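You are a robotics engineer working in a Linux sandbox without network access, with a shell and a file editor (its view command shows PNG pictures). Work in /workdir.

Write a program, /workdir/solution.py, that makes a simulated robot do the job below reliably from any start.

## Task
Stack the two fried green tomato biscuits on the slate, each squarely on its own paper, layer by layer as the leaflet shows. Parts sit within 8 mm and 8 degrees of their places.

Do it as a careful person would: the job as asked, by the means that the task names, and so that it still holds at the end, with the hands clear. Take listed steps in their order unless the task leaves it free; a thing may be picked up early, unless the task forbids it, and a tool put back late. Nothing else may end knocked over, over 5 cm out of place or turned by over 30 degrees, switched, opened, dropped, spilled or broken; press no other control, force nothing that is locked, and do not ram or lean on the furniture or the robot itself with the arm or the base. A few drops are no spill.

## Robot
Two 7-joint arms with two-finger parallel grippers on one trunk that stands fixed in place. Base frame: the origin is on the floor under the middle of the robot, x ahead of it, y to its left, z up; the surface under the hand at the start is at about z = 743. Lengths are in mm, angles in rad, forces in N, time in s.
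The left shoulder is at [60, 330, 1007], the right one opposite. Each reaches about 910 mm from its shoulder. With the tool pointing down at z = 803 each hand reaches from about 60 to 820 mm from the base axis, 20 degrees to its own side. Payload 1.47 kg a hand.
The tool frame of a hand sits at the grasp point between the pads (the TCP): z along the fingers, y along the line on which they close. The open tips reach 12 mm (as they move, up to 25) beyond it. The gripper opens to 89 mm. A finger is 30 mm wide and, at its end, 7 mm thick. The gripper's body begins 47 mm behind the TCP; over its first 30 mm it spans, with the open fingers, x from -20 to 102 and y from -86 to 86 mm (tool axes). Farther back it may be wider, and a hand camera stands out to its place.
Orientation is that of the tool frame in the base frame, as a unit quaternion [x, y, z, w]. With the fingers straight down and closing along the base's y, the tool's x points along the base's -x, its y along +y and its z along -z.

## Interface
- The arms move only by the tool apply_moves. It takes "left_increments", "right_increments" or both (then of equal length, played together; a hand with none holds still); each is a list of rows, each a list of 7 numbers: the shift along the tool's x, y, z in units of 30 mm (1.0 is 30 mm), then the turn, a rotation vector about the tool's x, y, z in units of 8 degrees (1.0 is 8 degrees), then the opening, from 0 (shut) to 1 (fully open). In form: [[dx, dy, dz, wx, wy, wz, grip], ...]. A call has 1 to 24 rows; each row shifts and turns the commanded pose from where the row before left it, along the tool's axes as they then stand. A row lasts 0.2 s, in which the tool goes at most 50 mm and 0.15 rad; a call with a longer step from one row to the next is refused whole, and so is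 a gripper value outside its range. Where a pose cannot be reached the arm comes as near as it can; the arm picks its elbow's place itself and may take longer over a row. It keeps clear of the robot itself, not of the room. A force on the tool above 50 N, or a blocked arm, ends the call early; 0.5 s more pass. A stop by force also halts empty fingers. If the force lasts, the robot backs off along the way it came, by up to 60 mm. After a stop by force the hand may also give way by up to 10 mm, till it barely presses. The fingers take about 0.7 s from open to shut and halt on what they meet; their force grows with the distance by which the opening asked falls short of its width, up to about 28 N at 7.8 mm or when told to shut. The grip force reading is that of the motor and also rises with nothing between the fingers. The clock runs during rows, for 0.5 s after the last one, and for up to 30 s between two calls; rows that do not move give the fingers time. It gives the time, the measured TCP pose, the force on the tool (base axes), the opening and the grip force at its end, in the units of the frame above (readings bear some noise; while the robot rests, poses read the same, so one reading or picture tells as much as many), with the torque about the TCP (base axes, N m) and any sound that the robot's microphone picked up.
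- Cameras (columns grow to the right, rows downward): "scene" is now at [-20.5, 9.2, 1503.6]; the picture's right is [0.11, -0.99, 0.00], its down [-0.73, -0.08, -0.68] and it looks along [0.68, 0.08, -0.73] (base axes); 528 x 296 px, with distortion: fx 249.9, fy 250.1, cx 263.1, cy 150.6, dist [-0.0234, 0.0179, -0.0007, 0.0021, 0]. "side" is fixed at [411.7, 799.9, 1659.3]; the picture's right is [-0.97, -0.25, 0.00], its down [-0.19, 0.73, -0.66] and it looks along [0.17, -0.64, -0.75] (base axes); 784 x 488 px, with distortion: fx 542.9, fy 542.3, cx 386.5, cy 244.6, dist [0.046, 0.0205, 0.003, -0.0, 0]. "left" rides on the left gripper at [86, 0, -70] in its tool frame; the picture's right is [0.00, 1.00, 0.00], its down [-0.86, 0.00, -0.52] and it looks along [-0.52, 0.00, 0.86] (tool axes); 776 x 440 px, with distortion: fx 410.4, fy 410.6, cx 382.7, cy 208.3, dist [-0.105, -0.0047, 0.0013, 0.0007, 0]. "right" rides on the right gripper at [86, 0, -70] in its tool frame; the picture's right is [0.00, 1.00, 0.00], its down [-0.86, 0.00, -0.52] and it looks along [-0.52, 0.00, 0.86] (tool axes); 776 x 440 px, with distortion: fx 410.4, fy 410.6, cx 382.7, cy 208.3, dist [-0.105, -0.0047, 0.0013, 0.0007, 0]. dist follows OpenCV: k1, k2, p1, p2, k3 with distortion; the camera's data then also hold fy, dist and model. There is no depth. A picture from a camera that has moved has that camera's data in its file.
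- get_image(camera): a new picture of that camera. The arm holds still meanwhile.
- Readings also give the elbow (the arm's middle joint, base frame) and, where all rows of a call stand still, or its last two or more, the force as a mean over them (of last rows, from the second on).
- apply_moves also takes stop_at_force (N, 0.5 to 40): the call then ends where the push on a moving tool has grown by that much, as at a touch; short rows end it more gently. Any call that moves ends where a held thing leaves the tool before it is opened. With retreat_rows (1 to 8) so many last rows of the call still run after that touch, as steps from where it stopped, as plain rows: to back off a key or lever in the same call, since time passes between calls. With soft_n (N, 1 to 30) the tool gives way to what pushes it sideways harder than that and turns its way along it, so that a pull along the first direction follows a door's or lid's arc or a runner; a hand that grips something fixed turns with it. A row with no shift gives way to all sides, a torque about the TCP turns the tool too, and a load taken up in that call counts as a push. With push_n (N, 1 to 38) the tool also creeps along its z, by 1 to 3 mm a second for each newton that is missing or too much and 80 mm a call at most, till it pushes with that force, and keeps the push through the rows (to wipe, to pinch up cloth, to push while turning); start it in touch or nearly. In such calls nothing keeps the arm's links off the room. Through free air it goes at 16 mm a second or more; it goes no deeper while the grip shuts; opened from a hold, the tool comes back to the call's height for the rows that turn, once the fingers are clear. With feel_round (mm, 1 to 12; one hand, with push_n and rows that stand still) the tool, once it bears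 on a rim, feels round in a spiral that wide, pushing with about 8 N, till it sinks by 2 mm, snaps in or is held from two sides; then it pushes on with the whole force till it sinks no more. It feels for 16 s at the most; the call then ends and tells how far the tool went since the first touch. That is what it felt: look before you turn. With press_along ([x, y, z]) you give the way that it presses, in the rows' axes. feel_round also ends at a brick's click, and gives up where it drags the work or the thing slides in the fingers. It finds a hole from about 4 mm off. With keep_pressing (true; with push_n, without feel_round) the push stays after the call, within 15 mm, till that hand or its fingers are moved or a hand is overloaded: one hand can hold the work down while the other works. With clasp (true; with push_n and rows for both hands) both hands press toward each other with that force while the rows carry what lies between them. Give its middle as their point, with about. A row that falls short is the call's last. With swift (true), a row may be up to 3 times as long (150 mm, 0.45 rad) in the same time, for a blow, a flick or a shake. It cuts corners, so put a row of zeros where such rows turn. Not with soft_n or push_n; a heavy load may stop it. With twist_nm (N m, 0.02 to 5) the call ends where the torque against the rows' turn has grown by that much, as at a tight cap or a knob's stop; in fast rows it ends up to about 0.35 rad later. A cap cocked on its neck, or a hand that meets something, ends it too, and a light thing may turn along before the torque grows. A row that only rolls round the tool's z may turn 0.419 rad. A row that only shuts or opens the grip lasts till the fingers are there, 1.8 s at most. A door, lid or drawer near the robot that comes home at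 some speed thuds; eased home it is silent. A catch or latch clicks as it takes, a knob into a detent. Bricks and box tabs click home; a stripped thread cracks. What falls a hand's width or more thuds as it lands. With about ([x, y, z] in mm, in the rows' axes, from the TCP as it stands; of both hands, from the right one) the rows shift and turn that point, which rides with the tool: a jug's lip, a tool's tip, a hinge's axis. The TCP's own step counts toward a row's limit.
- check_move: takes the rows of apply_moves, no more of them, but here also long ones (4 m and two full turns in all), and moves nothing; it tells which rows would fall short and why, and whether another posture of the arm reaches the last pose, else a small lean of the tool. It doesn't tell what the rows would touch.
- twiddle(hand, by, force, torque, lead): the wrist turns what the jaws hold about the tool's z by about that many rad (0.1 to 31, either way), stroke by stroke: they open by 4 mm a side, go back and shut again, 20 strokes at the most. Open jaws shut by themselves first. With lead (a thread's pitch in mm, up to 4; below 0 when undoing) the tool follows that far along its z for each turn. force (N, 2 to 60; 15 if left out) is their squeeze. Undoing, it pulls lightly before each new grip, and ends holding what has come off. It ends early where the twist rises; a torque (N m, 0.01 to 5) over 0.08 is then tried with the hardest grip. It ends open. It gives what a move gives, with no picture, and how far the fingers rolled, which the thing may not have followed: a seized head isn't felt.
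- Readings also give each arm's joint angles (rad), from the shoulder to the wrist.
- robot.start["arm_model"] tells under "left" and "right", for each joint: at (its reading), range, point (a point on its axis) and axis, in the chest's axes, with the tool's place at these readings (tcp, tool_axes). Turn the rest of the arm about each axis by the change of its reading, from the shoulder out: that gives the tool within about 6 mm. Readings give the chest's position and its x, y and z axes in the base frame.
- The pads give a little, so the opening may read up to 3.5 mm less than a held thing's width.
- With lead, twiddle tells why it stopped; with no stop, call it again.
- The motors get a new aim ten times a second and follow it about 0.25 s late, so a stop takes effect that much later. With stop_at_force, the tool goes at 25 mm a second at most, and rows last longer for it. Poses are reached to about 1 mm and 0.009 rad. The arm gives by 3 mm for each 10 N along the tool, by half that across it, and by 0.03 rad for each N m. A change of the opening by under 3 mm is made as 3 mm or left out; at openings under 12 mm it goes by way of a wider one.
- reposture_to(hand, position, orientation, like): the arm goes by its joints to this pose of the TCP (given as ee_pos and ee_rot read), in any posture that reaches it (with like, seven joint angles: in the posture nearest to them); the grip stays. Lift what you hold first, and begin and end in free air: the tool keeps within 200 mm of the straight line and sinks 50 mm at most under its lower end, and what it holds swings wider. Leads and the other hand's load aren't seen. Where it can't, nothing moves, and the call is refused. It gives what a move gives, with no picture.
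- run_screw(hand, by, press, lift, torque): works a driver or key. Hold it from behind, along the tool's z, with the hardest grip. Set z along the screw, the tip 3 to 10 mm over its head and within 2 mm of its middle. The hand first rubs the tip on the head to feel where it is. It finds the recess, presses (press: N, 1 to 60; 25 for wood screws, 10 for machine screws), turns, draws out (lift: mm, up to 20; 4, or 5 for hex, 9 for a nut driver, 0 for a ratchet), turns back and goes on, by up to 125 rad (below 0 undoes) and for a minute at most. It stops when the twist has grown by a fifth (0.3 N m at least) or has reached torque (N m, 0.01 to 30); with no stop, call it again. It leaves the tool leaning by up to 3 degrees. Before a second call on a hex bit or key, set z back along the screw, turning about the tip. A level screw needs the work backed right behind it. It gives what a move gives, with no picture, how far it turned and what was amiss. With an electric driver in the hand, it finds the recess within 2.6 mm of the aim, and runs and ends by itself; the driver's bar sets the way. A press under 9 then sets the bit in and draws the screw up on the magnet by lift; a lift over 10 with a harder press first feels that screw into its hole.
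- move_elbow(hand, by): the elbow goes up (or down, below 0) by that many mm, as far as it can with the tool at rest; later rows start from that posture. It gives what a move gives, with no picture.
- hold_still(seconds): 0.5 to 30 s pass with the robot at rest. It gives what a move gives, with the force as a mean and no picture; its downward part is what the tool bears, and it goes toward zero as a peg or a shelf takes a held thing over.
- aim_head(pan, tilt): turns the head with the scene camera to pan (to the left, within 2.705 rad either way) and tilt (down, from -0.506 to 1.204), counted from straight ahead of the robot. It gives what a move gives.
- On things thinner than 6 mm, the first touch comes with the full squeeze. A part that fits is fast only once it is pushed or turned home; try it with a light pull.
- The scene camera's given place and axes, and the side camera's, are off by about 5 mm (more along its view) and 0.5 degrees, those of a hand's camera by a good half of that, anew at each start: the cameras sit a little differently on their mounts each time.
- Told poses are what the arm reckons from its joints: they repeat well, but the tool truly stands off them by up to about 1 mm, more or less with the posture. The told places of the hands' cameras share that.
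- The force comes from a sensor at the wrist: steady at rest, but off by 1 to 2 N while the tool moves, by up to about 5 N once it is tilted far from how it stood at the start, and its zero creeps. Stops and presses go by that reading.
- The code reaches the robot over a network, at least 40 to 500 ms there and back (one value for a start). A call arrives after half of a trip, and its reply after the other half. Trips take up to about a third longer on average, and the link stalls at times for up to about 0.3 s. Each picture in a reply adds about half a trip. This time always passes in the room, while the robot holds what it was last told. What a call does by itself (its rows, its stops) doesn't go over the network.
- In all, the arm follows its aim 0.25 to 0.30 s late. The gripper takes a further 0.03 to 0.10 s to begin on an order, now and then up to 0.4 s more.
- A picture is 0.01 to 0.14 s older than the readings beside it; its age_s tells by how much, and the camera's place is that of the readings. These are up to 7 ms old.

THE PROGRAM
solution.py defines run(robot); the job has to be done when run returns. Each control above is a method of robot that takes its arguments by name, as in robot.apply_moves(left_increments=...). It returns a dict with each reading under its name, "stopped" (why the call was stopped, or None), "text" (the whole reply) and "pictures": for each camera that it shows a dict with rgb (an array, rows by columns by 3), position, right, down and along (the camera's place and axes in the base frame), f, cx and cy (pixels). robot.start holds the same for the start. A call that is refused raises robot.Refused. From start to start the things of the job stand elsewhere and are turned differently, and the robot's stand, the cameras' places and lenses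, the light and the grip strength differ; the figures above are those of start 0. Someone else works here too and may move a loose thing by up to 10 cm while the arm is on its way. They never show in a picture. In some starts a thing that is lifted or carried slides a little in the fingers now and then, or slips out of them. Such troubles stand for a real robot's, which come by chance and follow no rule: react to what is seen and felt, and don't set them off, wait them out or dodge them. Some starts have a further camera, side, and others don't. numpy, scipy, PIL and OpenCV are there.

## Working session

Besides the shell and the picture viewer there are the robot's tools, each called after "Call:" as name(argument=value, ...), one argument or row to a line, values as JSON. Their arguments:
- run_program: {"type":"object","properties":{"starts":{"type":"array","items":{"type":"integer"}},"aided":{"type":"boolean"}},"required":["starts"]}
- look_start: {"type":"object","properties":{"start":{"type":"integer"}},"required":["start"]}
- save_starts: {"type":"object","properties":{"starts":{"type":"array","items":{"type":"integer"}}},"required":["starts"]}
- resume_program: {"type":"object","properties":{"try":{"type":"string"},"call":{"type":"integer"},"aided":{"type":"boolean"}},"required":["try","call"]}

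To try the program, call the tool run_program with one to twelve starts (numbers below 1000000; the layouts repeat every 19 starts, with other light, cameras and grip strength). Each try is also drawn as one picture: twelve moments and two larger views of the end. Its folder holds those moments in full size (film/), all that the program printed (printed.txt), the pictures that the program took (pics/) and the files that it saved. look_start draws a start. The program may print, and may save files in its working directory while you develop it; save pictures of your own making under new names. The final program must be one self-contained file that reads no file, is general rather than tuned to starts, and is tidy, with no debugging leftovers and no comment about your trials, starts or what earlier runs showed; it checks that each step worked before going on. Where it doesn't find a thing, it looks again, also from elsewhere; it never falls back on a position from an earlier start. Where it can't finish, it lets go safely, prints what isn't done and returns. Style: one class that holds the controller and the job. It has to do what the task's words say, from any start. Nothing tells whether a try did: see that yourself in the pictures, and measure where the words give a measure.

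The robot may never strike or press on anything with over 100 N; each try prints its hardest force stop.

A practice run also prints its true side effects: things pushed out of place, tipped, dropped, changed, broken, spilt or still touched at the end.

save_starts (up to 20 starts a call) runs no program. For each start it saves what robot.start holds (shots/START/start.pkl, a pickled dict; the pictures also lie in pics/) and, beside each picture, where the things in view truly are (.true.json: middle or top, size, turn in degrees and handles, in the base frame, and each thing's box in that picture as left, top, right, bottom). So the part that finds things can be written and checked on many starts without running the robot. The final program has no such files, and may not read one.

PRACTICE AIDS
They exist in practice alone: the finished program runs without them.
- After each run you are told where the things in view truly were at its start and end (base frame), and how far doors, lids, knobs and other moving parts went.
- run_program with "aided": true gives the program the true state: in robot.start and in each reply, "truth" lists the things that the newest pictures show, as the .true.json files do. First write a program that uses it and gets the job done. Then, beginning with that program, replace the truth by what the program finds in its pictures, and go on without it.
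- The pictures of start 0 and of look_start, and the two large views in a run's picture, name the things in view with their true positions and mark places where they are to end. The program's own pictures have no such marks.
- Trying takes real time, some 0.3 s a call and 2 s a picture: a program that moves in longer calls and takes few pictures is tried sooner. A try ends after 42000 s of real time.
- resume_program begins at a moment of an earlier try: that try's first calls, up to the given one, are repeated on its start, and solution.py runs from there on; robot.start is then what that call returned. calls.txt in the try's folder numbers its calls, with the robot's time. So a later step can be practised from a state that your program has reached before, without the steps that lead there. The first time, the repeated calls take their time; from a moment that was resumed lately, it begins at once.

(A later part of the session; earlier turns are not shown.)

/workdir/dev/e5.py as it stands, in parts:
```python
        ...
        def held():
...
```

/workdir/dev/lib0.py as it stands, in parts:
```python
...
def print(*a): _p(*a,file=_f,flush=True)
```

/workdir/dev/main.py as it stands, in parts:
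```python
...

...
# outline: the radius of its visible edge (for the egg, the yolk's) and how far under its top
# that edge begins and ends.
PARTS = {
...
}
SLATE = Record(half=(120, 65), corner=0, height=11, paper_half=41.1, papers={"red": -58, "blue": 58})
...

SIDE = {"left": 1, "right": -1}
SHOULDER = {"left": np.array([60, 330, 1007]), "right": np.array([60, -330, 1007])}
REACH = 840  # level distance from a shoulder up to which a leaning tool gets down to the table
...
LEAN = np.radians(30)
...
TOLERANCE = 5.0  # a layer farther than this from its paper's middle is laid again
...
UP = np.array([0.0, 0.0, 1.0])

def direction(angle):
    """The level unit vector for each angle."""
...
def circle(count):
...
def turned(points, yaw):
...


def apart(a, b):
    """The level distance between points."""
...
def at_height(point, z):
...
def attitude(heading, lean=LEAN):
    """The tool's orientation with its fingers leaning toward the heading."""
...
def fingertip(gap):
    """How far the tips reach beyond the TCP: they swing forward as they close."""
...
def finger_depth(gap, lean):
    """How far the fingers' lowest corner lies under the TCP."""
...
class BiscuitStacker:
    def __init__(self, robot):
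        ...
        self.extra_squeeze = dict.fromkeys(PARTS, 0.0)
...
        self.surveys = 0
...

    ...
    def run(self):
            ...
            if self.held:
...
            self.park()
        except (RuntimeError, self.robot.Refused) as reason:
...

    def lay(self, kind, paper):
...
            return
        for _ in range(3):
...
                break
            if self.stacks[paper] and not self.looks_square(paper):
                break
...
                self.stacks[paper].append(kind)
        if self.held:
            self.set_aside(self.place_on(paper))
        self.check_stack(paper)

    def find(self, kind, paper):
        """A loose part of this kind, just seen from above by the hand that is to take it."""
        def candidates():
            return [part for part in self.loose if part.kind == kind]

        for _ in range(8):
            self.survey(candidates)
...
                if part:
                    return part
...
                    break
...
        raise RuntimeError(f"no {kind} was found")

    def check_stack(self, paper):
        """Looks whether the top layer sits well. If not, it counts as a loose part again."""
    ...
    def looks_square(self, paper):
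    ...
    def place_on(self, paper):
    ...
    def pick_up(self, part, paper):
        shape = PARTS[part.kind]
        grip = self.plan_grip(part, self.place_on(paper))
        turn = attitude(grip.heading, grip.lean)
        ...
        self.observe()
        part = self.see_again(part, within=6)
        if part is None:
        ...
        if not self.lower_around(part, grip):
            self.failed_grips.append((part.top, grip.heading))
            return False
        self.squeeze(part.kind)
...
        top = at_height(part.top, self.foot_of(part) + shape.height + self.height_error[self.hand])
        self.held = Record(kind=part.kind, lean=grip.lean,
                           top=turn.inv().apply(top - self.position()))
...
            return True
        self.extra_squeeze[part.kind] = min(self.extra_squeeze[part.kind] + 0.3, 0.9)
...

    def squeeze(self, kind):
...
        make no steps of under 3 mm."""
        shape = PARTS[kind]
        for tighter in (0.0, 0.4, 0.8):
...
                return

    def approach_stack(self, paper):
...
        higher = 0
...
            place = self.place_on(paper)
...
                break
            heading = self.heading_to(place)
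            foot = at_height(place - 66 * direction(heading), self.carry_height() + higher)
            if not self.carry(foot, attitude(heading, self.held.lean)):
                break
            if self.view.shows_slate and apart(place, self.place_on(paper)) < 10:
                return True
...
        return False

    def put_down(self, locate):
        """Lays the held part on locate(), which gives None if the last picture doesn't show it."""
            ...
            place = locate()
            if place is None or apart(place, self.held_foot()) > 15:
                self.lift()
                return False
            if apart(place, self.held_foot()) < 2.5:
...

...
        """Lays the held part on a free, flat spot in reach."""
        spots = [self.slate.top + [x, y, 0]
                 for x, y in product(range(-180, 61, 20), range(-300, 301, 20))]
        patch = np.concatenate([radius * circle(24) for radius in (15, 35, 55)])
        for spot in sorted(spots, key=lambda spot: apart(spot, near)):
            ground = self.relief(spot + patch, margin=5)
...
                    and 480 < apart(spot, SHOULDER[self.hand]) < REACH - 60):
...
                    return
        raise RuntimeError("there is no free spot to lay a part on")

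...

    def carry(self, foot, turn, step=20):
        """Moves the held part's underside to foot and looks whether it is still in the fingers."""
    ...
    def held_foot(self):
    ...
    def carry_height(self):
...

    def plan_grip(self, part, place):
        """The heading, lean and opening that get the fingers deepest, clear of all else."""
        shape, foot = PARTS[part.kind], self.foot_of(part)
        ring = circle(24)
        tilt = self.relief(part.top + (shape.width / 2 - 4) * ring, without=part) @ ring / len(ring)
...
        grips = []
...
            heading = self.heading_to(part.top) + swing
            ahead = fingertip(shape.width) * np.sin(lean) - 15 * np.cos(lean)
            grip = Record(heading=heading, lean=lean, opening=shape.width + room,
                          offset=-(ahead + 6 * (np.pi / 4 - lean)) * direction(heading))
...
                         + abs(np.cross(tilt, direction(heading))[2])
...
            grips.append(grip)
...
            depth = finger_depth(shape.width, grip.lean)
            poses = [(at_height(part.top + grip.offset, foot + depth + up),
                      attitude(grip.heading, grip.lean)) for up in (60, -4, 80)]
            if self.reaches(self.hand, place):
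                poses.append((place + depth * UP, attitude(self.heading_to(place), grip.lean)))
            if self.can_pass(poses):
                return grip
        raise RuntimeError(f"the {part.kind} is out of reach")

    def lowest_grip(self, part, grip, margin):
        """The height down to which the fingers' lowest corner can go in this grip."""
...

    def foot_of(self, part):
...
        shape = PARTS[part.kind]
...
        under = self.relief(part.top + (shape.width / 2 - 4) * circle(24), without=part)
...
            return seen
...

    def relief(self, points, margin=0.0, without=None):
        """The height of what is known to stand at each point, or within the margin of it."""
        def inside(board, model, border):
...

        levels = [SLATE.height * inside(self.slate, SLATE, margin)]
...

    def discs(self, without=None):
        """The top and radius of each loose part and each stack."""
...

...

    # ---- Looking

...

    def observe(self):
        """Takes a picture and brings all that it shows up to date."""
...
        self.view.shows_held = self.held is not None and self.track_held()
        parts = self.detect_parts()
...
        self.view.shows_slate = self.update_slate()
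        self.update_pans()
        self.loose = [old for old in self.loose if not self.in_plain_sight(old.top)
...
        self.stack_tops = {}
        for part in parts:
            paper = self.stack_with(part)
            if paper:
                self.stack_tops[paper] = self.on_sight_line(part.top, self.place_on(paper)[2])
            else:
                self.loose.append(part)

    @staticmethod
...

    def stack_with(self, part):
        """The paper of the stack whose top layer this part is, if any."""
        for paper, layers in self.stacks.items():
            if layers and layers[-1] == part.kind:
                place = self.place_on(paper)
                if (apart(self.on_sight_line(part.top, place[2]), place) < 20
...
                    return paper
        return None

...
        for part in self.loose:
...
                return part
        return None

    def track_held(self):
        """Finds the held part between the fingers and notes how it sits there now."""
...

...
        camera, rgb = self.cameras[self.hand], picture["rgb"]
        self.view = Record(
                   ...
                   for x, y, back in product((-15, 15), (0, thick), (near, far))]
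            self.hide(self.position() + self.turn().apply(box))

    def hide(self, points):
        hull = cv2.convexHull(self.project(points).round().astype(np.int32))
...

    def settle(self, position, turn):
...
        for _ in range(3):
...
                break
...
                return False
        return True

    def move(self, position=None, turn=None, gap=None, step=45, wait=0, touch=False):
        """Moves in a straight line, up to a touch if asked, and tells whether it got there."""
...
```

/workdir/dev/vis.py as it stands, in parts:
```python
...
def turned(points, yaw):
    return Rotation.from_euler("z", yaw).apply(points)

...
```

```bash
cd /workdir && cat > dev/ed.py <<'E'
import re
P='/workdir/dev/main.py'
def sub(a,b):
    s=open(P).read(); assert s.count(a)==1,(s.count(a),a); open(P,'w').write(s.replace(a,b))
def method(name,new):
    s=open(P).read()
    m=re.search(r'^    def %s\(.*?(?=^\n    (def |@|# ----)|^\n\ndef )'%name,s,re.S|re.M); assert m,name
    open(P,'w').write(s[:m.start()]+(new.strip('\n')+'\n'+s[m.end():] if new else s[m.end()+1:]))
E
cat > dev/p1.py <<'E'
from ed import *
s=open(P).read()
a=s.index('# squeeze: how far'); b=s.index('SLATE = Record')
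s=s[:a]+'''# squeeze: how far the fingers close on the part, which gives 1 to 3 N.
# felt: the grip force that shows a hold. The ripe tomato is too soft to show any.
# outline: the radius of its visible edge (for the egg, the yolk's) and how far under its top
# that edge begins and ends.
PARTS = {
    "bottom": Record(width=54, height=14, squeeze=0.6, felt=0.5, outline=(26.9, 2.2, 12.9)),
    "top": Record(width=54, height=20, squeeze=0.6, felt=0.5, outline=(26.4, 5.1, 18.6)),
    "cheese": Record(width=50, height=11, squeeze=0.6, felt=0.5, outline=(24.5, 2.0, 8.0)),
    "egg": Record(width=54, height=12, squeeze=1.6, felt=0.7, outline=(11.7, 0.0, 0.0)),
    "sausage": Record(width=52, height=13, squeeze=1.6, felt=0.7, outline=(25.4, 3.3, 9.0)),
    "green tomato": Record(width=57, height=14, squeeze=1.6, felt=0.7, outline=(27.9, 3.2, 10.6)),
    "ripe tomato": Record(width=55, height=11, squeeze=0.7, felt=0.0, outline=(27.2, 2.3, 8.2)),
}
'''+s[b:]
open(P,'w').write(s)
sub('SLATE = Record(half=(120, 65), height=11, paper_half','SLATE = Record(half=(120, 65), corner=0, height=11, paper_half')
sub('PAN = Record(half=(140, 100), height=13, floor=4, rim=5)','PAN = Record(half=(140, 100), corner=16, height=13, floor=4, rim=4)')
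method('lay','''
    def lay(self, kind, paper):
        """One try at laying a layer. The stack's record keeps it only if it is seen to sit well."""
        if not self.pick_up(self.find(kind, paper), paper):
            return
        for _ in range(3):
            if not (self.held and self.approach_stack(paper)):
                break
            if self.stacks[paper] and not self.looks_square(paper):
                break
            if self.put_down(lambda: self.place_on(paper) if self.view.shows_slate else None):
                self.stacks[paper].append(kind)
        if self.held:
            self.set_aside(self.place_on(paper))
        self.check_stack(paper)
''')
method('seen_place_on','')
sub('''                self.set_aside()
            self.park()''','''                self.set_aside(self.position())
            self.park()''')
method('squeeze','''
    def squeeze(self, kind):
        """Closes just far enough to hold, each time from a little way off, since the fingers
        make no steps of under 3 mm."""
        shape = PARTS[kind]
        for tighter in (0.0, 0.4, 0.8):
            gap = shape.width - shape.squeeze - self.extra_squeeze[kind] - tighter
            if abs(gap + 3.9 - self.gap) > 3.3:
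                self.move(gap=gap + 3.9)
            self.move(gap=gap, wait=1)
            if not shape.felt or np.mean([self.grip_force() for _ in range(3)]) > shape.felt:
                return
''')
method('approach_stack','''
    def approach_stack(self, paper):
        """Carries the part to where the camera sees the stack past it. If the slate is not where
        it was, the hand rises until it shows."""
        higher = 0
        for _ in range(7):
            place = self.place_on(paper)
            if higher > 180 or not self.reaches(self.hand, place):
                break
            heading = self.heading_to(place)
            foot = at_height(place - 66 * direction(heading), self.carry_height() + higher)
            if not self.carry(foot, attitude(heading, self.held.lean)):
                break
            if self.view.shows_slate and apart(place, self.place_on(paper)) < 10:
                return True
            higher = 0 if self.view.shows_slate else higher + 60
        return False
''')
sub('''            if place is None or apart(place, self.held_foot()) > 15:
                self.set_aside()
                return False''','''            if place is None or apart(place, self.held_foot()) > 15:
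                self.lift()
                return False''')
method('set_aside','''
    def set_aside(self, near):
        """Lays the held part on a free, flat spot in reach."""
        spots = [self.slate.top + [x, y, 0]
                 for x, y in product(range(-180, 61, 20), range(-300, 301, 20))]
        patch = np.concatenate([radius * circle(24) for radius in (15, 35, 55)])
        for spot in sorted(spots, key=lambda spot: apart(spot, near)):
            ground = self.relief(spot + patch, margin=5)
            spot[2] = ground.max()
            if (np.ptp(ground) < 1 and spot[2] < self.table + PAN.floor + 1
                    and 480 < apart(spot, SHOULDER[self.hand]) < REACH - 60):
                if self.lift() and self.put_down(lambda: spot):
                    self.look_at(spot)
                if not self.held:
                    return
        raise RuntimeError("there is no free spot to lay a part on")

    def lift(self):
        return self.carry(at_height(self.held_foot(), self.carry_height()), self.turn(), step=10)
''')
sub('''        if self.carry(at_height(self.held_foot(), self.carry_height()), turn, step=10):
            return True''','''        if self.lift():
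            return True''')
method('plan_grip','''
    def plan_grip(self, part, place):
        """The heading, lean and opening that get the fingers deepest, clear of all else."""
        shape, foot = PARTS[part.kind], self.foot_of(part)
        ring = circle(24)
        tilt = self.relief(part.top + (shape.width / 2 - 4) * ring, without=part) @ ring / len(ring)
        failed = [heading for spot, heading in self.failed_grips if apart(spot, part.top) < 10]
        margin = 0.5 + min(len(failed), 2)
        grips = []
        for swing, lean, room in product(np.radians(np.arange(-96, 97, 6)),
                                         np.radians([30, 38, 46, 20]), (14, 9, 6)):
            heading = self.heading_to(part.top) + swing
            ahead = fingertip(shape.width) * np.sin(lean) - 15 * np.cos(lean)
            grip = Record(heading=heading, lean=lean, opening=shape.width + room,
                          offset=-(ahead + 6 * (np.pi / 4 - lean)) * direction(heading))
            grip.lowest, roomy, free = (max(self.lowest_grip(part, grip, margin + more), foot)
                                        for more in (0, 3, 8))
            grip.can_feel = free < foot + 0.1 and foot < self.table + PAN.floor + 0.1
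            grip.cost = (1.5 * (grip.lowest - foot) + 0.5 * (roomy - foot) + 0.1 * (free - foot)
                         + abs(swing) + swing ** 2 + 8 * abs(lean - LEAN) + (14 - room) / 4
                         + abs(np.cross(tilt, direction(heading))[2])
                         + 4 * sum(abs(tried - heading) < 0.3 for tried in failed))
            grips.append(grip)
        for grip in sorted(grips, key=lambda grip: grip.cost)[:150]:
            depth = finger_depth(shape.width, grip.lean)
            poses = [(at_height(part.top + grip.offset, foot + depth + up),
                      attitude(grip.heading, grip.lean)) for up in (60, -4, 80)]
            if self.reaches(self.hand, place):
                poses.append((place + depth * UP, attitude(self.heading_to(place), grip.lean)))
            if self.can_pass(poses):
                return grip
        raise RuntimeError(f"the {part.kind} is out of reach")
''')
sub('self.blocked_headings = []','self.failed_grips = []')
sub('self.blocked_headings.append(','self.failed_grips.append(')
method('foot_of','''
    def foot_of(self, part):
        """The height of a part's underside: as seen, but within the range of what is known to lie
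        under it, unless it clearly lies higher."""
        shape = PARTS[part.kind]
        seen = part.top[2] - shape.height
        under = self.relief(part.top + (shape.width / 2 - 4) * circle(24), without=part)
        if seen - under.max() > 0.045 * (part.view.eye[2] - part.top[2]):
            return seen
        return np.clip(seen, under.min(), under.max())
''')
method('observe','''
    def observe(self):
        """Takes a picture and brings all that it shows up to date."""
        self.take_view()
        self.view.shows_held = self.held is not None and self.track_held()
        parts = self.detect_parts()
        for top in [part.top for part in parts] + self.stack_places():
            self.hide_disc(top, top[2] - self.table - PAN.floor)
        self.view.shows_slate = self.update_slate()
        self.update_pans()
        self.loose = [old for old in self.loose if not self.in_plain_sight(old.top)
                      and not any(self.same_part(old, new) for new in parts)]
        self.stack_tops = {}
        for part in parts:
            paper = self.stack_with(part)
            if paper:
                self.stack_tops[paper] = self.on_sight_line(part.top, self.place_on(paper)[2])
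            else:
                self.loose.append(part)

    @staticmethod
    def same_part(a, b):
        return apart(a.top, b.top) < 30 and (a.kind == b.kind or abs(a.top[2] - b.top[2]) < 7)
''')
method('stack_with','''
    def stack_with(self, part):
        """The paper of the stack whose top layer this part is, if any."""
        for paper, layers in self.stacks.items():
            if layers and layers[-1] == part.kind:
                place = self.place_on(paper)
                if (apart(self.on_sight_line(part.top, place[2]), place) < 20
                        and part.top[2] < place[2] + 9):
                    return paper
        return None
''')
method('discs','''
    def discs(self, without=None):
        """The top and radius of each loose part and each stack."""
        return ([(part.top, PARTS[part.kind].width / 2) for part in self.loose
                 if without is None or not self.same_part(part, without)]
                + [(top, 29) for top in self.stack_places()])

    def stack_places(self):
        return [self.place_on(paper) for paper, layers in self.stacks.items() if layers]
''')
sub('''        self.loose = [other for other in self.loose
                      if other.kind != part.kind or apart(other.top, part.top) > 15]
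''','''        self.loose = [other for other in self.loose if other is not part]
''')
sub('''    def make_view(self, picture):
        """The picture with its corrected camera and a mask of what the fingers leave clear."""
''','''    def take_view(self):
        """A new picture, with its corrected camera and a mask of what the fingers leave clear."""
        picture = self.photograph()
''')
sub('''            self.hide(self.position() + self.turn().apply(box))
        return self.view
''','''            self.hide(self.position() + self.turn().apply(box))
''')
method('settle','''
    def settle(self, position, turn):
        """Moves to a pose close by and corrects what is left of the error, above all in height."""
        for _ in range(3):
            if abs(position[2] - self.position()[2]) < 0.7 and apart(position, self.position()) < 2:
                break
            if not self.move(position, turn, step=3, touch=position[2] < self.position()[2]):
                return False
        return True
''')
method('find','''
    def find(self, kind, paper):
        """A loose part of this kind, just seen from above by the hand that is to take it."""
        def candidates():
            return [part for part in self.loose if part.kind == kind]

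        for _ in range(8):
            self.survey(candidates)
            wanted = min(candidates(), key=lambda p: apart(p.top, self.slate.top) - 5 * p.top[2])
            self.use(min(SIDE, key=lambda hand: (not self.reaches(hand, wanted.top),
                                                 not self.reaches(hand, self.place_on(paper)),
                                                 apart(SHOULDER[hand], wanted.top))))
            for aside in VIEWPOINTS:
                self.look_at(wanted.top + aside)
                part = self.see_again(wanted, within=25)
                if part:
                    return part
                if any(part.view is self.view for part in candidates()):
                    break
            self.loose = [part for part in self.loose if part is not wanted]
        raise RuntimeError(f"no {kind} was found")
''')
method('see_again','''
    def see_again(self, wanted, within):
        """This loose part as the last picture shows it, or None if it isn't there."""
        for part in self.loose:
            if (part.kind == wanted.kind and part.view is self.view
                    and apart(part.top, wanted.top) < within):
                return part
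        return None
''')
sub('self.see_again(part.kind, part.top)','self.see_again(part, within=6)')
sub('for aside in ([0, 0, 0], [-30, 60, 0], [-30, -60, 0]):','for aside in VIEWPOINTS:')
sub('UP = np.array','VIEWPOINTS = np.array([[0, 0, 0], [-40, 60, 20], [-40, -60, 20]])  # for a first look and further ones\nUP = np.array')
sub('''            local = turned(points - board.top, -board.yaw)[:, :2]
            return (abs(local) - model.half).max(1) < border
''','''            beyond = abs(turned(points - board.top, -board.yaw)[:, :2]) - model.half + model.corner
            return np.linalg.norm(np.maximum(beyond, 0), axis=1) <= model.corner + border
''')
sub('''    return Rotation.from_euler("z", yaw).apply(points)''','''    return points @ np.array([direction(yaw), direction(yaw + np.pi / 2), UP])''')
E
cd dev && python p1.py && cd .. && cat > dev/rep.py <<'E'
import sys,glob,re
for d in sorted(glob.glob('/workdir/runs/%s_*'%sys.argv[1])):
    L=open(d+'/out.txt').read().replace('array','').splitlines()
    sq=[re.search(r'\((.*)\)',l).group(1).replace(', ','/') for l in L if l.startswith('  squeeze')]
    he=[l.split()[-1] for l in L if l.startswith('  lower_around')]
    print(d[14:],L[-1][4:50],'surveys',L[-1].split()[-1],'checks',sum(l.startswith('   check') for l in L),'| sq',*sq,'| dz',min(map(float,he),default=0),max(map(float,he),default=0))
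    for i,l in enumerate(L):
        if l.startswith('!!') or 'left the tool' in l or ('[' in l[-60:] and l.startswith('     .') and l.rstrip().endswith("']")) or 'Error' in l or 'blocked' in l: print('    ',l.strip()[:190])
E
cat dev/main.py dev/hook.py > solution.py; python -c "import solution"; rm -f out.txt
```

```text
(no output)
```

Call:
run_program(
  starts=[11,12,13,15,16,3],
  aided=true,
)

```text
start 11: the program ran to its end; ended at 512 s after 386 calls; force stops 0; side effects: none; picture: runs/016_start11/film.png
truly, at the start (base frame, mm): serving slate middle [608.0, -44.0, 743.0], turned -11.0 degrees; biscuit bottom middle [564.0, 329.0, 745.0], turned -165.0 degrees; sausage patty middle [584.0, -354.0, 748.0], turned -89.0 degrees; fried green tomato middle [583.0, -268.0, 749.0], turned -89.0 degrees; pimento cheese round middle [743.0, -266.0, 747.0], turned -89.0 degrees; biscuit top middle [733.0, 247.0, 752.0], turned -88.0 degrees; biscuit bottom middle [576.0, 157.0, 749.0], turned -88.0 degrees; fried green tomato middle [744.0, -352.0, 749.0], turned -89.0 degrees; ripe tomato round middle [664.0, -310.0, 747.0], turned -89.0 degrees; egg round middle [655.0, 202.0, 748.0], turned -88.0 degrees; biscuit top middle [736.0, 161.0, 752.0], turned -88.0 degrees; bread pan middle [655.0, 202.0, 744.0], turned -88.0 degrees; fillings pan middle [664.0, -310.0, 744.0], turned -89.0 degrees
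truly, at the end (base frame, mm): serving slate middle [608.0, -44.0, 743.0], turned -11.0 degrees; biscuit bottom middle [551.0, -33.0, 756.0], turned 87.0 degrees; sausage patty middle [550.0, -32.0, 769.0], turned -52.0 degrees; fried green tomato middle [664.0, -55.0, 770.0], turned -72.0 degrees; pimento cheese round middle [551.0, -32.0, 795.0], turned -64.0 degrees; biscuit top middle [665.0, -55.0, 810.0], turned -114.0 degrees; biscuit bottom middle [665.0, -54.0, 756.0], turned -103.0 degrees; fried green tomato middle [550.0, -33.0, 783.0], turned -56.0 degrees; ripe tomato round middle [665.0, -54.0, 782.0], turned -66.0 degrees; egg round middle [665.0, -54.0, 794.0], turned -109.0 degrees; biscuit top middle [550.0, -32.0, 811.0], turned -111.0 degrees; fillings pan middle [664.0, -310.0, 744.0], turned -89.0 degrees; bread pan middle [655.0, 202.0, 744.0], turned -88.0 degrees; checked towel middle [643.0, -658.0, 760.0], its own corners [[615.0, -651.0, 739.0], [735.0, -599.0, 739.0], [748.0, -689.0, 739.0], [504.0, -763.0, 739.0]], 23% lying open
Both biscuits are stacked.

start 12: the program ran to its end; ended at 447 s after 348 calls; force stops 0; side effects: none; picture: runs/016_start12/film.png
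truly, at the start (base frame, mm): serving slate middle [637.0, 77.0, 741.0], turned -154.0 degrees; biscuit bottom middle [550.0, 372.0, 746.0], turned 104.0 degrees; sausage patty middle [568.0, -232.0, 746.0], turned -80.0 degrees; fried green tomato middle [553.0, -147.0, 746.0], turned -80.0 degrees; pimento cheese round middle [710.0, -119.0, 745.0], turned -80.0 degrees; biscuit top middle [736.0, 360.0, 749.0], turned -89.0 degrees; biscuit bottom middle [578.0, 270.0, 746.0], turned -89.0 degrees; fried green tomato middle [725.0, -204.0, 746.0], turned -80.0 degrees; ripe tomato round middle [639.0, -176.0, 745.0], turned -80.0 degrees; egg round middle [657.0, 315.0, 745.0], turned -89.0 degrees; biscuit top middle [738.0, 274.0, 749.0], turned -89.0 degrees; fillings pan middle [639.0, -176.0, 742.0], turned -80.0 degrees; bread pan middle [657.0, 315.0, 742.0], turned -89.0 degrees
truly, at the end (base frame, mm): serving slate middle [637.0, 77.0, 741.0], turned -154.0 degrees; biscuit bottom middle [586.0, 52.0, 753.0], turned 74.0 degrees; sausage patty middle [689.0, 103.0, 767.0], turned -56.0 degrees; fried green tomato middle [585.0, 51.0, 767.0], turned -64.0 degrees; pimento cheese round middle [690.0, 102.0, 793.0], turned -64.0 degrees; biscuit top middle [585.0, 52.0, 807.0], turned -119.0 degrees; biscuit bottom middle [689.0, 103.0, 753.0], turned -102.0 degrees; fried green tomato middle [689.0, 104.0, 780.0], turned -56.0 degrees; ripe tomato round middle [585.0, 52.0, 780.0], turned -59.0 degrees; egg round middle [585.0, 52.0, 791.0], turned -115.0 degrees; biscuit top middle [688.0, 104.0, 808.0], turned -104.0 degrees; checked towel middle [642.0, -544.0, 757.0], its own corners [[613.0, -537.0, 736.0], [734.0, -486.0, 736.0], [747.0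, -576.0, 736.0], [502.0, -649.0, 736.0]], 23% lying open; bread pan middle [657.0, 315.0, 742.0], turned -89.0 degrees; fillings pan middle [639.0, -176.0, 742.0], turned -80.0 degrees
Both biscuits are stacked.

start 13: the program ran to its end; ended at 422 s after 323 calls; force stops 0; side effects: none; picture: runs/016_start13/film.png
truly, at the start (base frame, mm): serving slate middle [657.0, 55.0, 755.0], turned -169.0 degrees; biscuit bottom middle [552.0, 339.0, 761.0], turned -59.0 degrees; sausage patty middle [576.0, -242.0, 760.0], turned -89.0 degrees; fried green tomato middle [574.0, -156.0, 761.0], turned -89.0 degrees; pimento cheese round middle [734.0, -153.0, 759.0], turned -89.0 degrees; biscuit top middle [740.0, 350.0, 764.0], turned -89.0 degrees; biscuit bottom middle [582.0, 261.0, 761.0], turned -89.0 degrees; fried green tomato middle [736.0, -239.0, 761.0], turned -89.0 degrees; ripe tomato round middle [655.0, -198.0, 759.0], turned -89.0 degrees; egg round middle [661.0, 305.0, 760.0], turned -89.0 degrees; biscuit top middle [742.0, 264.0, 764.0], turned -89.0 degrees; fillings pan middle [655.0, -198.0, 756.0], turned -89.0 degrees; bread pan middle [661.0, 305.0, 756.0], turned -89.0 degrees
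truly, at the end (base frame, mm): serving slate middle [657.0, 55.0, 755.0], turned -169.0 degrees; biscuit bottom middle [601.0, 46.0, 768.0], turned -88.0 degrees; sausage patty middle [713.0, 66.0, 781.0], turned -68.0 degrees; fried green tomato middle [600.0, 44.0, 782.0], turned -72.0 degrees; pimento cheese round middle [714.0, 66.0, 807.0], turned -72.0 degrees; biscuit top middle [601.0, 45.0, 822.0], turned -118.0 degrees; biscuit bottom middle [716.0, 66.0, 768.0], turned -102.0 degrees; fried green tomato middle [713.0, 67.0, 795.0], turned -65.0 degrees; ripe tomato round middle [601.0, 45.0, 794.0], turned -66.0 degrees; egg round middle [601.0, 45.0, 806.0], turned -114.0 degrees; biscuit top middle [715.0, 67.0, 823.0], turned -104.0 degrees; checked towel middle [643.0, -555.0, 772.0], its own corners [[614.0, -547.0, 751.0], [735.0, -497.0, 751.0], [747.0, -586.0, 751.0], [502.0, -658.0, 751.0]], 23% lying open; bread pan middle [661.0, 305.0, 756.0], turned -89.0 degrees; fillings pan middle [655.0, -198.0, 756.0], turned -89.0 degrees
Both biscuits are stacked.

start 15: the program ran to its end; ended at 700 s after 443 calls; force stops 0; side effects: none; picture: runs/016_start15/film.png
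truly, at the start (base frame, mm): serving slate middle [636.0, -16.0, 736.0], turned 12.0 degrees; biscuit bottom middle [514.0, 259.0, 738.0], turned -43.0 degrees; sausage patty middle [621.0, -351.0, 741.0], turned -87.0 degrees; fried green tomato middle [616.0, -266.0, 742.0], turned -87.0 degrees; pimento cheese round middle [776.0, -256.0, 740.0], turned -87.0 degrees; biscuit top middle [764.0, 248.0, 745.0], turned -87.0 degrees; biscuit bottom middle [608.0, 153.0, 742.0], turned -87.0 degrees; fried green tomato middle [781.0, -342.0, 742.0], turned -87.0 degrees; ripe tomato round middle [698.0, -304.0, 740.0], turned -87.0 degrees; egg round middle [686.0, 201.0, 741.0], turned -87.0 degrees; biscuit top middle [768.0, 162.0, 745.0], turned -87.0 degrees; bread pan middle [686.0, 201.0, 737.0], turned -87.0 degrees; fillings pan middle [698.0, -304.0, 737.0], turned -87.0 degrees
truly, at the end (base frame, mm): serving slate middle [636.0, -16.0, 736.0], turned 12.0 degrees; biscuit bottom middle [693.0, -4.0, 749.0], turned -68.0 degrees; sausage patty middle [580.0, -28.0, 762.0], turned -54.0 degrees; fried green tomato middle [693.0, -5.0, 763.0], turned -67.0 degrees; pimento cheese round middle [581.0, -29.0, 788.0], turned -62.0 degrees; biscuit top middle [693.0, -4.0, 803.0], turned -108.0 degrees; biscuit bottom middle [580.0, -29.0, 749.0], turned -104.0 degrees; fried green tomato middle [580.0, -29.0, 776.0], turned -55.0 degrees; ripe tomato round middle [694.0, -5.0, 775.0], turned -62.0 degrees; egg round middle [693.0, -6.0, 787.0], turned -104.0 degrees; biscuit top middle [580.0, -29.0, 804.0], turned -122.0 degrees; fillings pan middle [698.0, -304.0, 737.0], turned -87.0 degrees; bread pan middle [686.0, 201.0, 737.0], turned -87.0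 degrees; checked towel middle [694.0, -659.0, 753.0], its own corners [[666.0, -653.0, 732.0], [785.0, -599.0, 732.0], [800.0, -688.0, 732.0], [557.0, -768.0, 732.0]], 23% lying open
Both biscuits are stacked.

start 16: the program ran to its end; ended at 607 s after 449 calls; force stops 0; side effects: none; picture: runs/016_start16/film.png
truly, at the start (base frame, mm): serving slate middle [590.0, 17.0, 745.0], turned 141.0 degrees; biscuit bottom middle [524.0, 319.0, 751.0], turned -88.0 degrees; sausage patty middle [564.0, -287.0, 750.0], turned -88.0 degrees; fried green tomato middle [561.0, -201.0, 751.0], turned -88.0 degrees; pimento cheese round middle [721.0, -196.0, 749.0], turned -88.0 degrees; biscuit top middle [707.0, 314.0, 754.0], turned -88.0 degrees; biscuit bottom middle [549.0, 223.0, 751.0], turned -88.0 degrees; fried green tomato middle [724.0, -282.0, 751.0], turned -88.0 degrees; ripe tomato round middle [643.0, -241.0, 749.0], turned -88.0 degrees; egg round middle [628.0, 269.0, 750.0], turned -88.0 degrees; biscuit top middle [709.0, 228.0, 754.0], turned -88.0 degrees; fillings pan middle [643.0, -241.0, 746.0], turned -88.0 degrees; bread pan middle [628.0, 269.0, 746.0], turned -88.0 degrees
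truly, at the end (base frame, mm): serving slate middle [590.0, 17.0, 745.0], turned 141.0 degrees; biscuit bottom middle [547.0, 54.0, 758.0], turned -92.0 degrees; sausage patty middle [635.0, -19.0, 771.0], turned -65.0 degrees; fried green tomato middle [545.0, 54.0, 772.0], turned -65.0 degrees; pimento cheese round middle [636.0, -19.0, 797.0], turned -72.0 degrees; biscuit top middle [546.0, 54.0, 812.0], turned -116.0 degrees; biscuit bottom middle [636.0, -19.0, 758.0], turned -107.0 degrees; fried green tomato middle [635.0, -19.0, 785.0], turned -64.0 degrees; ripe tomato round middle [546.0, 54.0, 784.0], turned -59.0 degrees; egg round middle [546.0, 54.0, 796.0], turned -111.0 degrees; biscuit top middle [636.0, -19.0, 813.0], turned -110.0 degrees; bread pan middle [628.0, 269.0, 746.0], turned -88.0 degrees; checked towel middle [616.0, -591.0, 762.0], its own corners [[587.0, -584.0, 741.0], [708.0, -533.0, 741.0], [721.0, -622.0, 741.0], [476.0, -696.0, 741.0]], 23% lying open; fillings pan middle [643.0, -241.0, 746.0], turned -88.0 degrees
Both biscuits are stacked.

start 3: the program ran to its end; ended at 447 s after 348 calls; force stops 0; side effects: none; picture: runs/016_start3/film.png
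truly, at the start (base frame, mm): serving slate middle [665.0, 97.0, 739.0], turned -84.0 degrees; biscuit bottom middle [574.0, 406.0, 745.0], turned 1.0 degrees; sausage patty middle [609.0, -194.0, 744.0], turned -88.0 degrees; fried green tomato middle [606.0, -108.0, 745.0], turned -88.0 degrees; pimento cheese round middle [766.0, -102.0, 743.0], turned -88.0 degrees; biscuit top middle [729.0, 396.0, 748.0], turned -85.0 degrees; biscuit bottom middle [578.0, 296.0, 745.0], turned -85.0 degrees; fried green tomato middle [769.0, -188.0, 745.0], turned -88.0 degrees; ripe tomato round middle [688.0, -148.0, 743.0], turned -88.0 degrees; egg round middle [654.0, 346.0, 744.0], turned -85.0 degrees; biscuit top middle [737.0, 311.0, 748.0], turned -85.0 degrees; fillings pan middle [688.0, -148.0, 740.0], turned -88.0 degrees
truly, at the end (base frame, mm): serving slate middle [665.0, 97.0, 739.0], turned -84.0 degrees; biscuit bottom middle [671.0, 39.0, 752.0], turned -93.0 degrees; sausage patty middle [659.0, 155.0, 765.0], turned -63.0 degrees; fried green tomato middle [670.0, 40.0, 766.0], turned -79.0 degrees; pimento cheese round middle [659.0, 154.0, 791.0], turned -66.0 degrees; biscuit top middle [672.0, 40.0, 806.0], turned -116.0 degrees; biscuit bottom middle [659.0, 155.0, 752.0], turned -97.0 degrees; fried green tomato middle [659.0, 155.0, 779.0], turned -61.0 degrees; ripe tomato round middle [671.0, 40.0, 778.0], turned -78.0 degrees; egg round middle [671.0, 39.0, 790.0], turned -141.0 degrees; biscuit top middle [660.0, 155.0, 807.0], turned -99.0 degrees; bread pan middle [654.0, 346.0, 740.0], turned -85.0 degrees; checked towel middle [698.0, -513.0, 756.0], its own corners [[669.0, -508.0, 735.0], [786.0, -448.0, 735.0], [805.0, -537.0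, 735.0], [565.0, -627.0, 735.0]], 23% lying open; fillings pan middle [688.0, -148.0, 740.0], turned -88.0 degrees
Both biscuits are stacked.
```

```bash
cd /workdir && python dev/rep.py 016
```

```text
016_start11 386 calls 107 pics 511.7 s cpu 50 table 736.58 surveys 1 checks 0 | sq 0.6/0.8 0.6/1.7 1.6/1.5 1.6/1.7 1.6/1.6 0.7/0.4 1.6/1.7 1.6/1.1 0.6/1.9 0.6/1.7 0.6/0.7 | dz 0.0 0.69
     !! check_stack 115 blue -> False
     !! false part 230 cheese [724.2 243.5 779.9]
     !! false part 230 cheese [726.5 166.2 779.3]
     !! false part 245 cheese [729.1 242.2 774.6]
     !! false part 245 cheese [731.6 164.7 773.3]
     !! false part 263 cheese [730.7 156.6 782. ]
     !! pick_up 267 {kind=cheese top=[730.7 156.6 782. ]} red -> False
     !! false part 274 cheese [732.6 158.5 774.1]
     !! pick_up 278 {kind=cheese top=[732.6 158.5 774.1]} red -> False
016_start12 348 calls 88 pics 446.8 s cpu 41 table 733.880 surveys 3 checks 0 | sq 0.6/1.1 1.4/2.4 1.6/1.1 1.6/1.4 0.7/0.0 1.6/0.4 1.6/2.1 0.6/0.8 1.0/2.6 0.6/0.8 | dz 0.75 1.19
     !! pick_up 58 {kind=bottom top=[548.8 371.2 754.4]} blue -> False
     . 150 apply r 190.0 [630.5  54.5 815.2] F [-0.2  0.5  0.1] g 50.4 50.8 1.8 stopped in row 16 (right hand): the held thing left the tool; the commanded pose is now th
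     . 202 apply r 254.2 [ 725.6 -204.1  768.5] F [0.3 0.1 0.1] g 55.4 55.2 0.2 stopped in row 2 (right hand): the held thing left the tool; the commanded pose is now the
016_start13 323 calls 85 pics 421.5 s cpu 39 table 748.320 surveys 3 checks 0 | sq 0.6/1.0 0.6/1.4 1.6/1.4 1.6/1.1 0.7/0.6 1.6/1.2 1.6/1.3 0.6/0.5 0.6/1.3 0.6/2.1 | dz 0.65 1.05
     !! false part 275 cheese [741.3 348.1 778.3]
016_start15 443 calls 101 pics 699.7 s cpu 48 table 729.47 surveys 1 checks 0 | sq 0.6/1.6 1.0/2.1 1.6/1.6 2.4/0.0 2.7/0.0 3.0/1.1 0.7/0.4 1.6/1.3 1.6/1.0 1.0/1.7 0.6/1.7 0.6/0.7 1.0/1.7 | dz -0.0 0.5
     . 124 apply r 197.5 [ 620.6 -351.1  763.1] F [0.5 0.5 0.7] g 50.4 52.4 0.2 stopped in row 2 (right hand): the held thing left the tool; the commanded pose is now the
     !! carry 144 [ 621.  -351.2  780.5]  -> False
     !! pick_up 144 {kind=sausage top=[ 621.  -351.2  747.4]} red -> False
     !! carry 176 [ 620.7 -351.1  780.5]  -> False
     !! pick_up 176 {kind=sausage top=[ 621.3 -351.1  742.5]} red -> False
     !! set_aside 359 [579.4 -28.  792.5]
016_start16 449 calls 97 pics 607.3 s cpu 43 table 738.878 surveys 2 checks 26 | sq 0.6/1.1 1.4/0.1 0.6/1.2 1.6/0.9 1.6/2.1 0.7/0.1 1.0/1.3 1.6/2.1 1.6/1.1 1.4/1.9 1.4/0.2 1.7/2.0 0.9/2.0 | dz -0.05 0.49
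     !! carry 82 [490.5  81.9 777.3]  -> False
     !! approach_stack 82 blue -> False
     !! check_stack 82 blue -> False
     !! carry 193 [ 642.1 -241.   789.9]  -> False
     !! pick_up 193 {kind=ripe tomato top=[ 641.9 -241.   754.6]} blue -> False
     !! carry 365 [709.5 227.8 813.9]  -> False
     !! pick_up 365 {kind=top top=[709.1 228.2 764. ]} red -> False
016_start3 348 calls 94 pics 446.5 s cpu 43 table 733.114 surveys 2 checks 0 | sq 0.6/0.8 0.6/2.2 1.6/2.1 1.6/1.2 0.7/0.5 0.7/0.5 1.6/0.8 1.6/1.3 0.6/0.9 0.6/1.4 0.6/2.6 | dz -1.08 0.26
     !! false part 24 ripe tomato [ 608.5 -191.8  744.1]
     !! carry 168 [613.8   5.7 784.1]  -> False
     !! approach_stack 168 blue -> False
     . 237 apply l 293.5 [658.4 397.4 767.7] F [-0.5 -0.4  1.9] g 52.4 53.1 2.0 stopped in row 2 (left hand): the held thing left the tool; the commanded pose is now the
```

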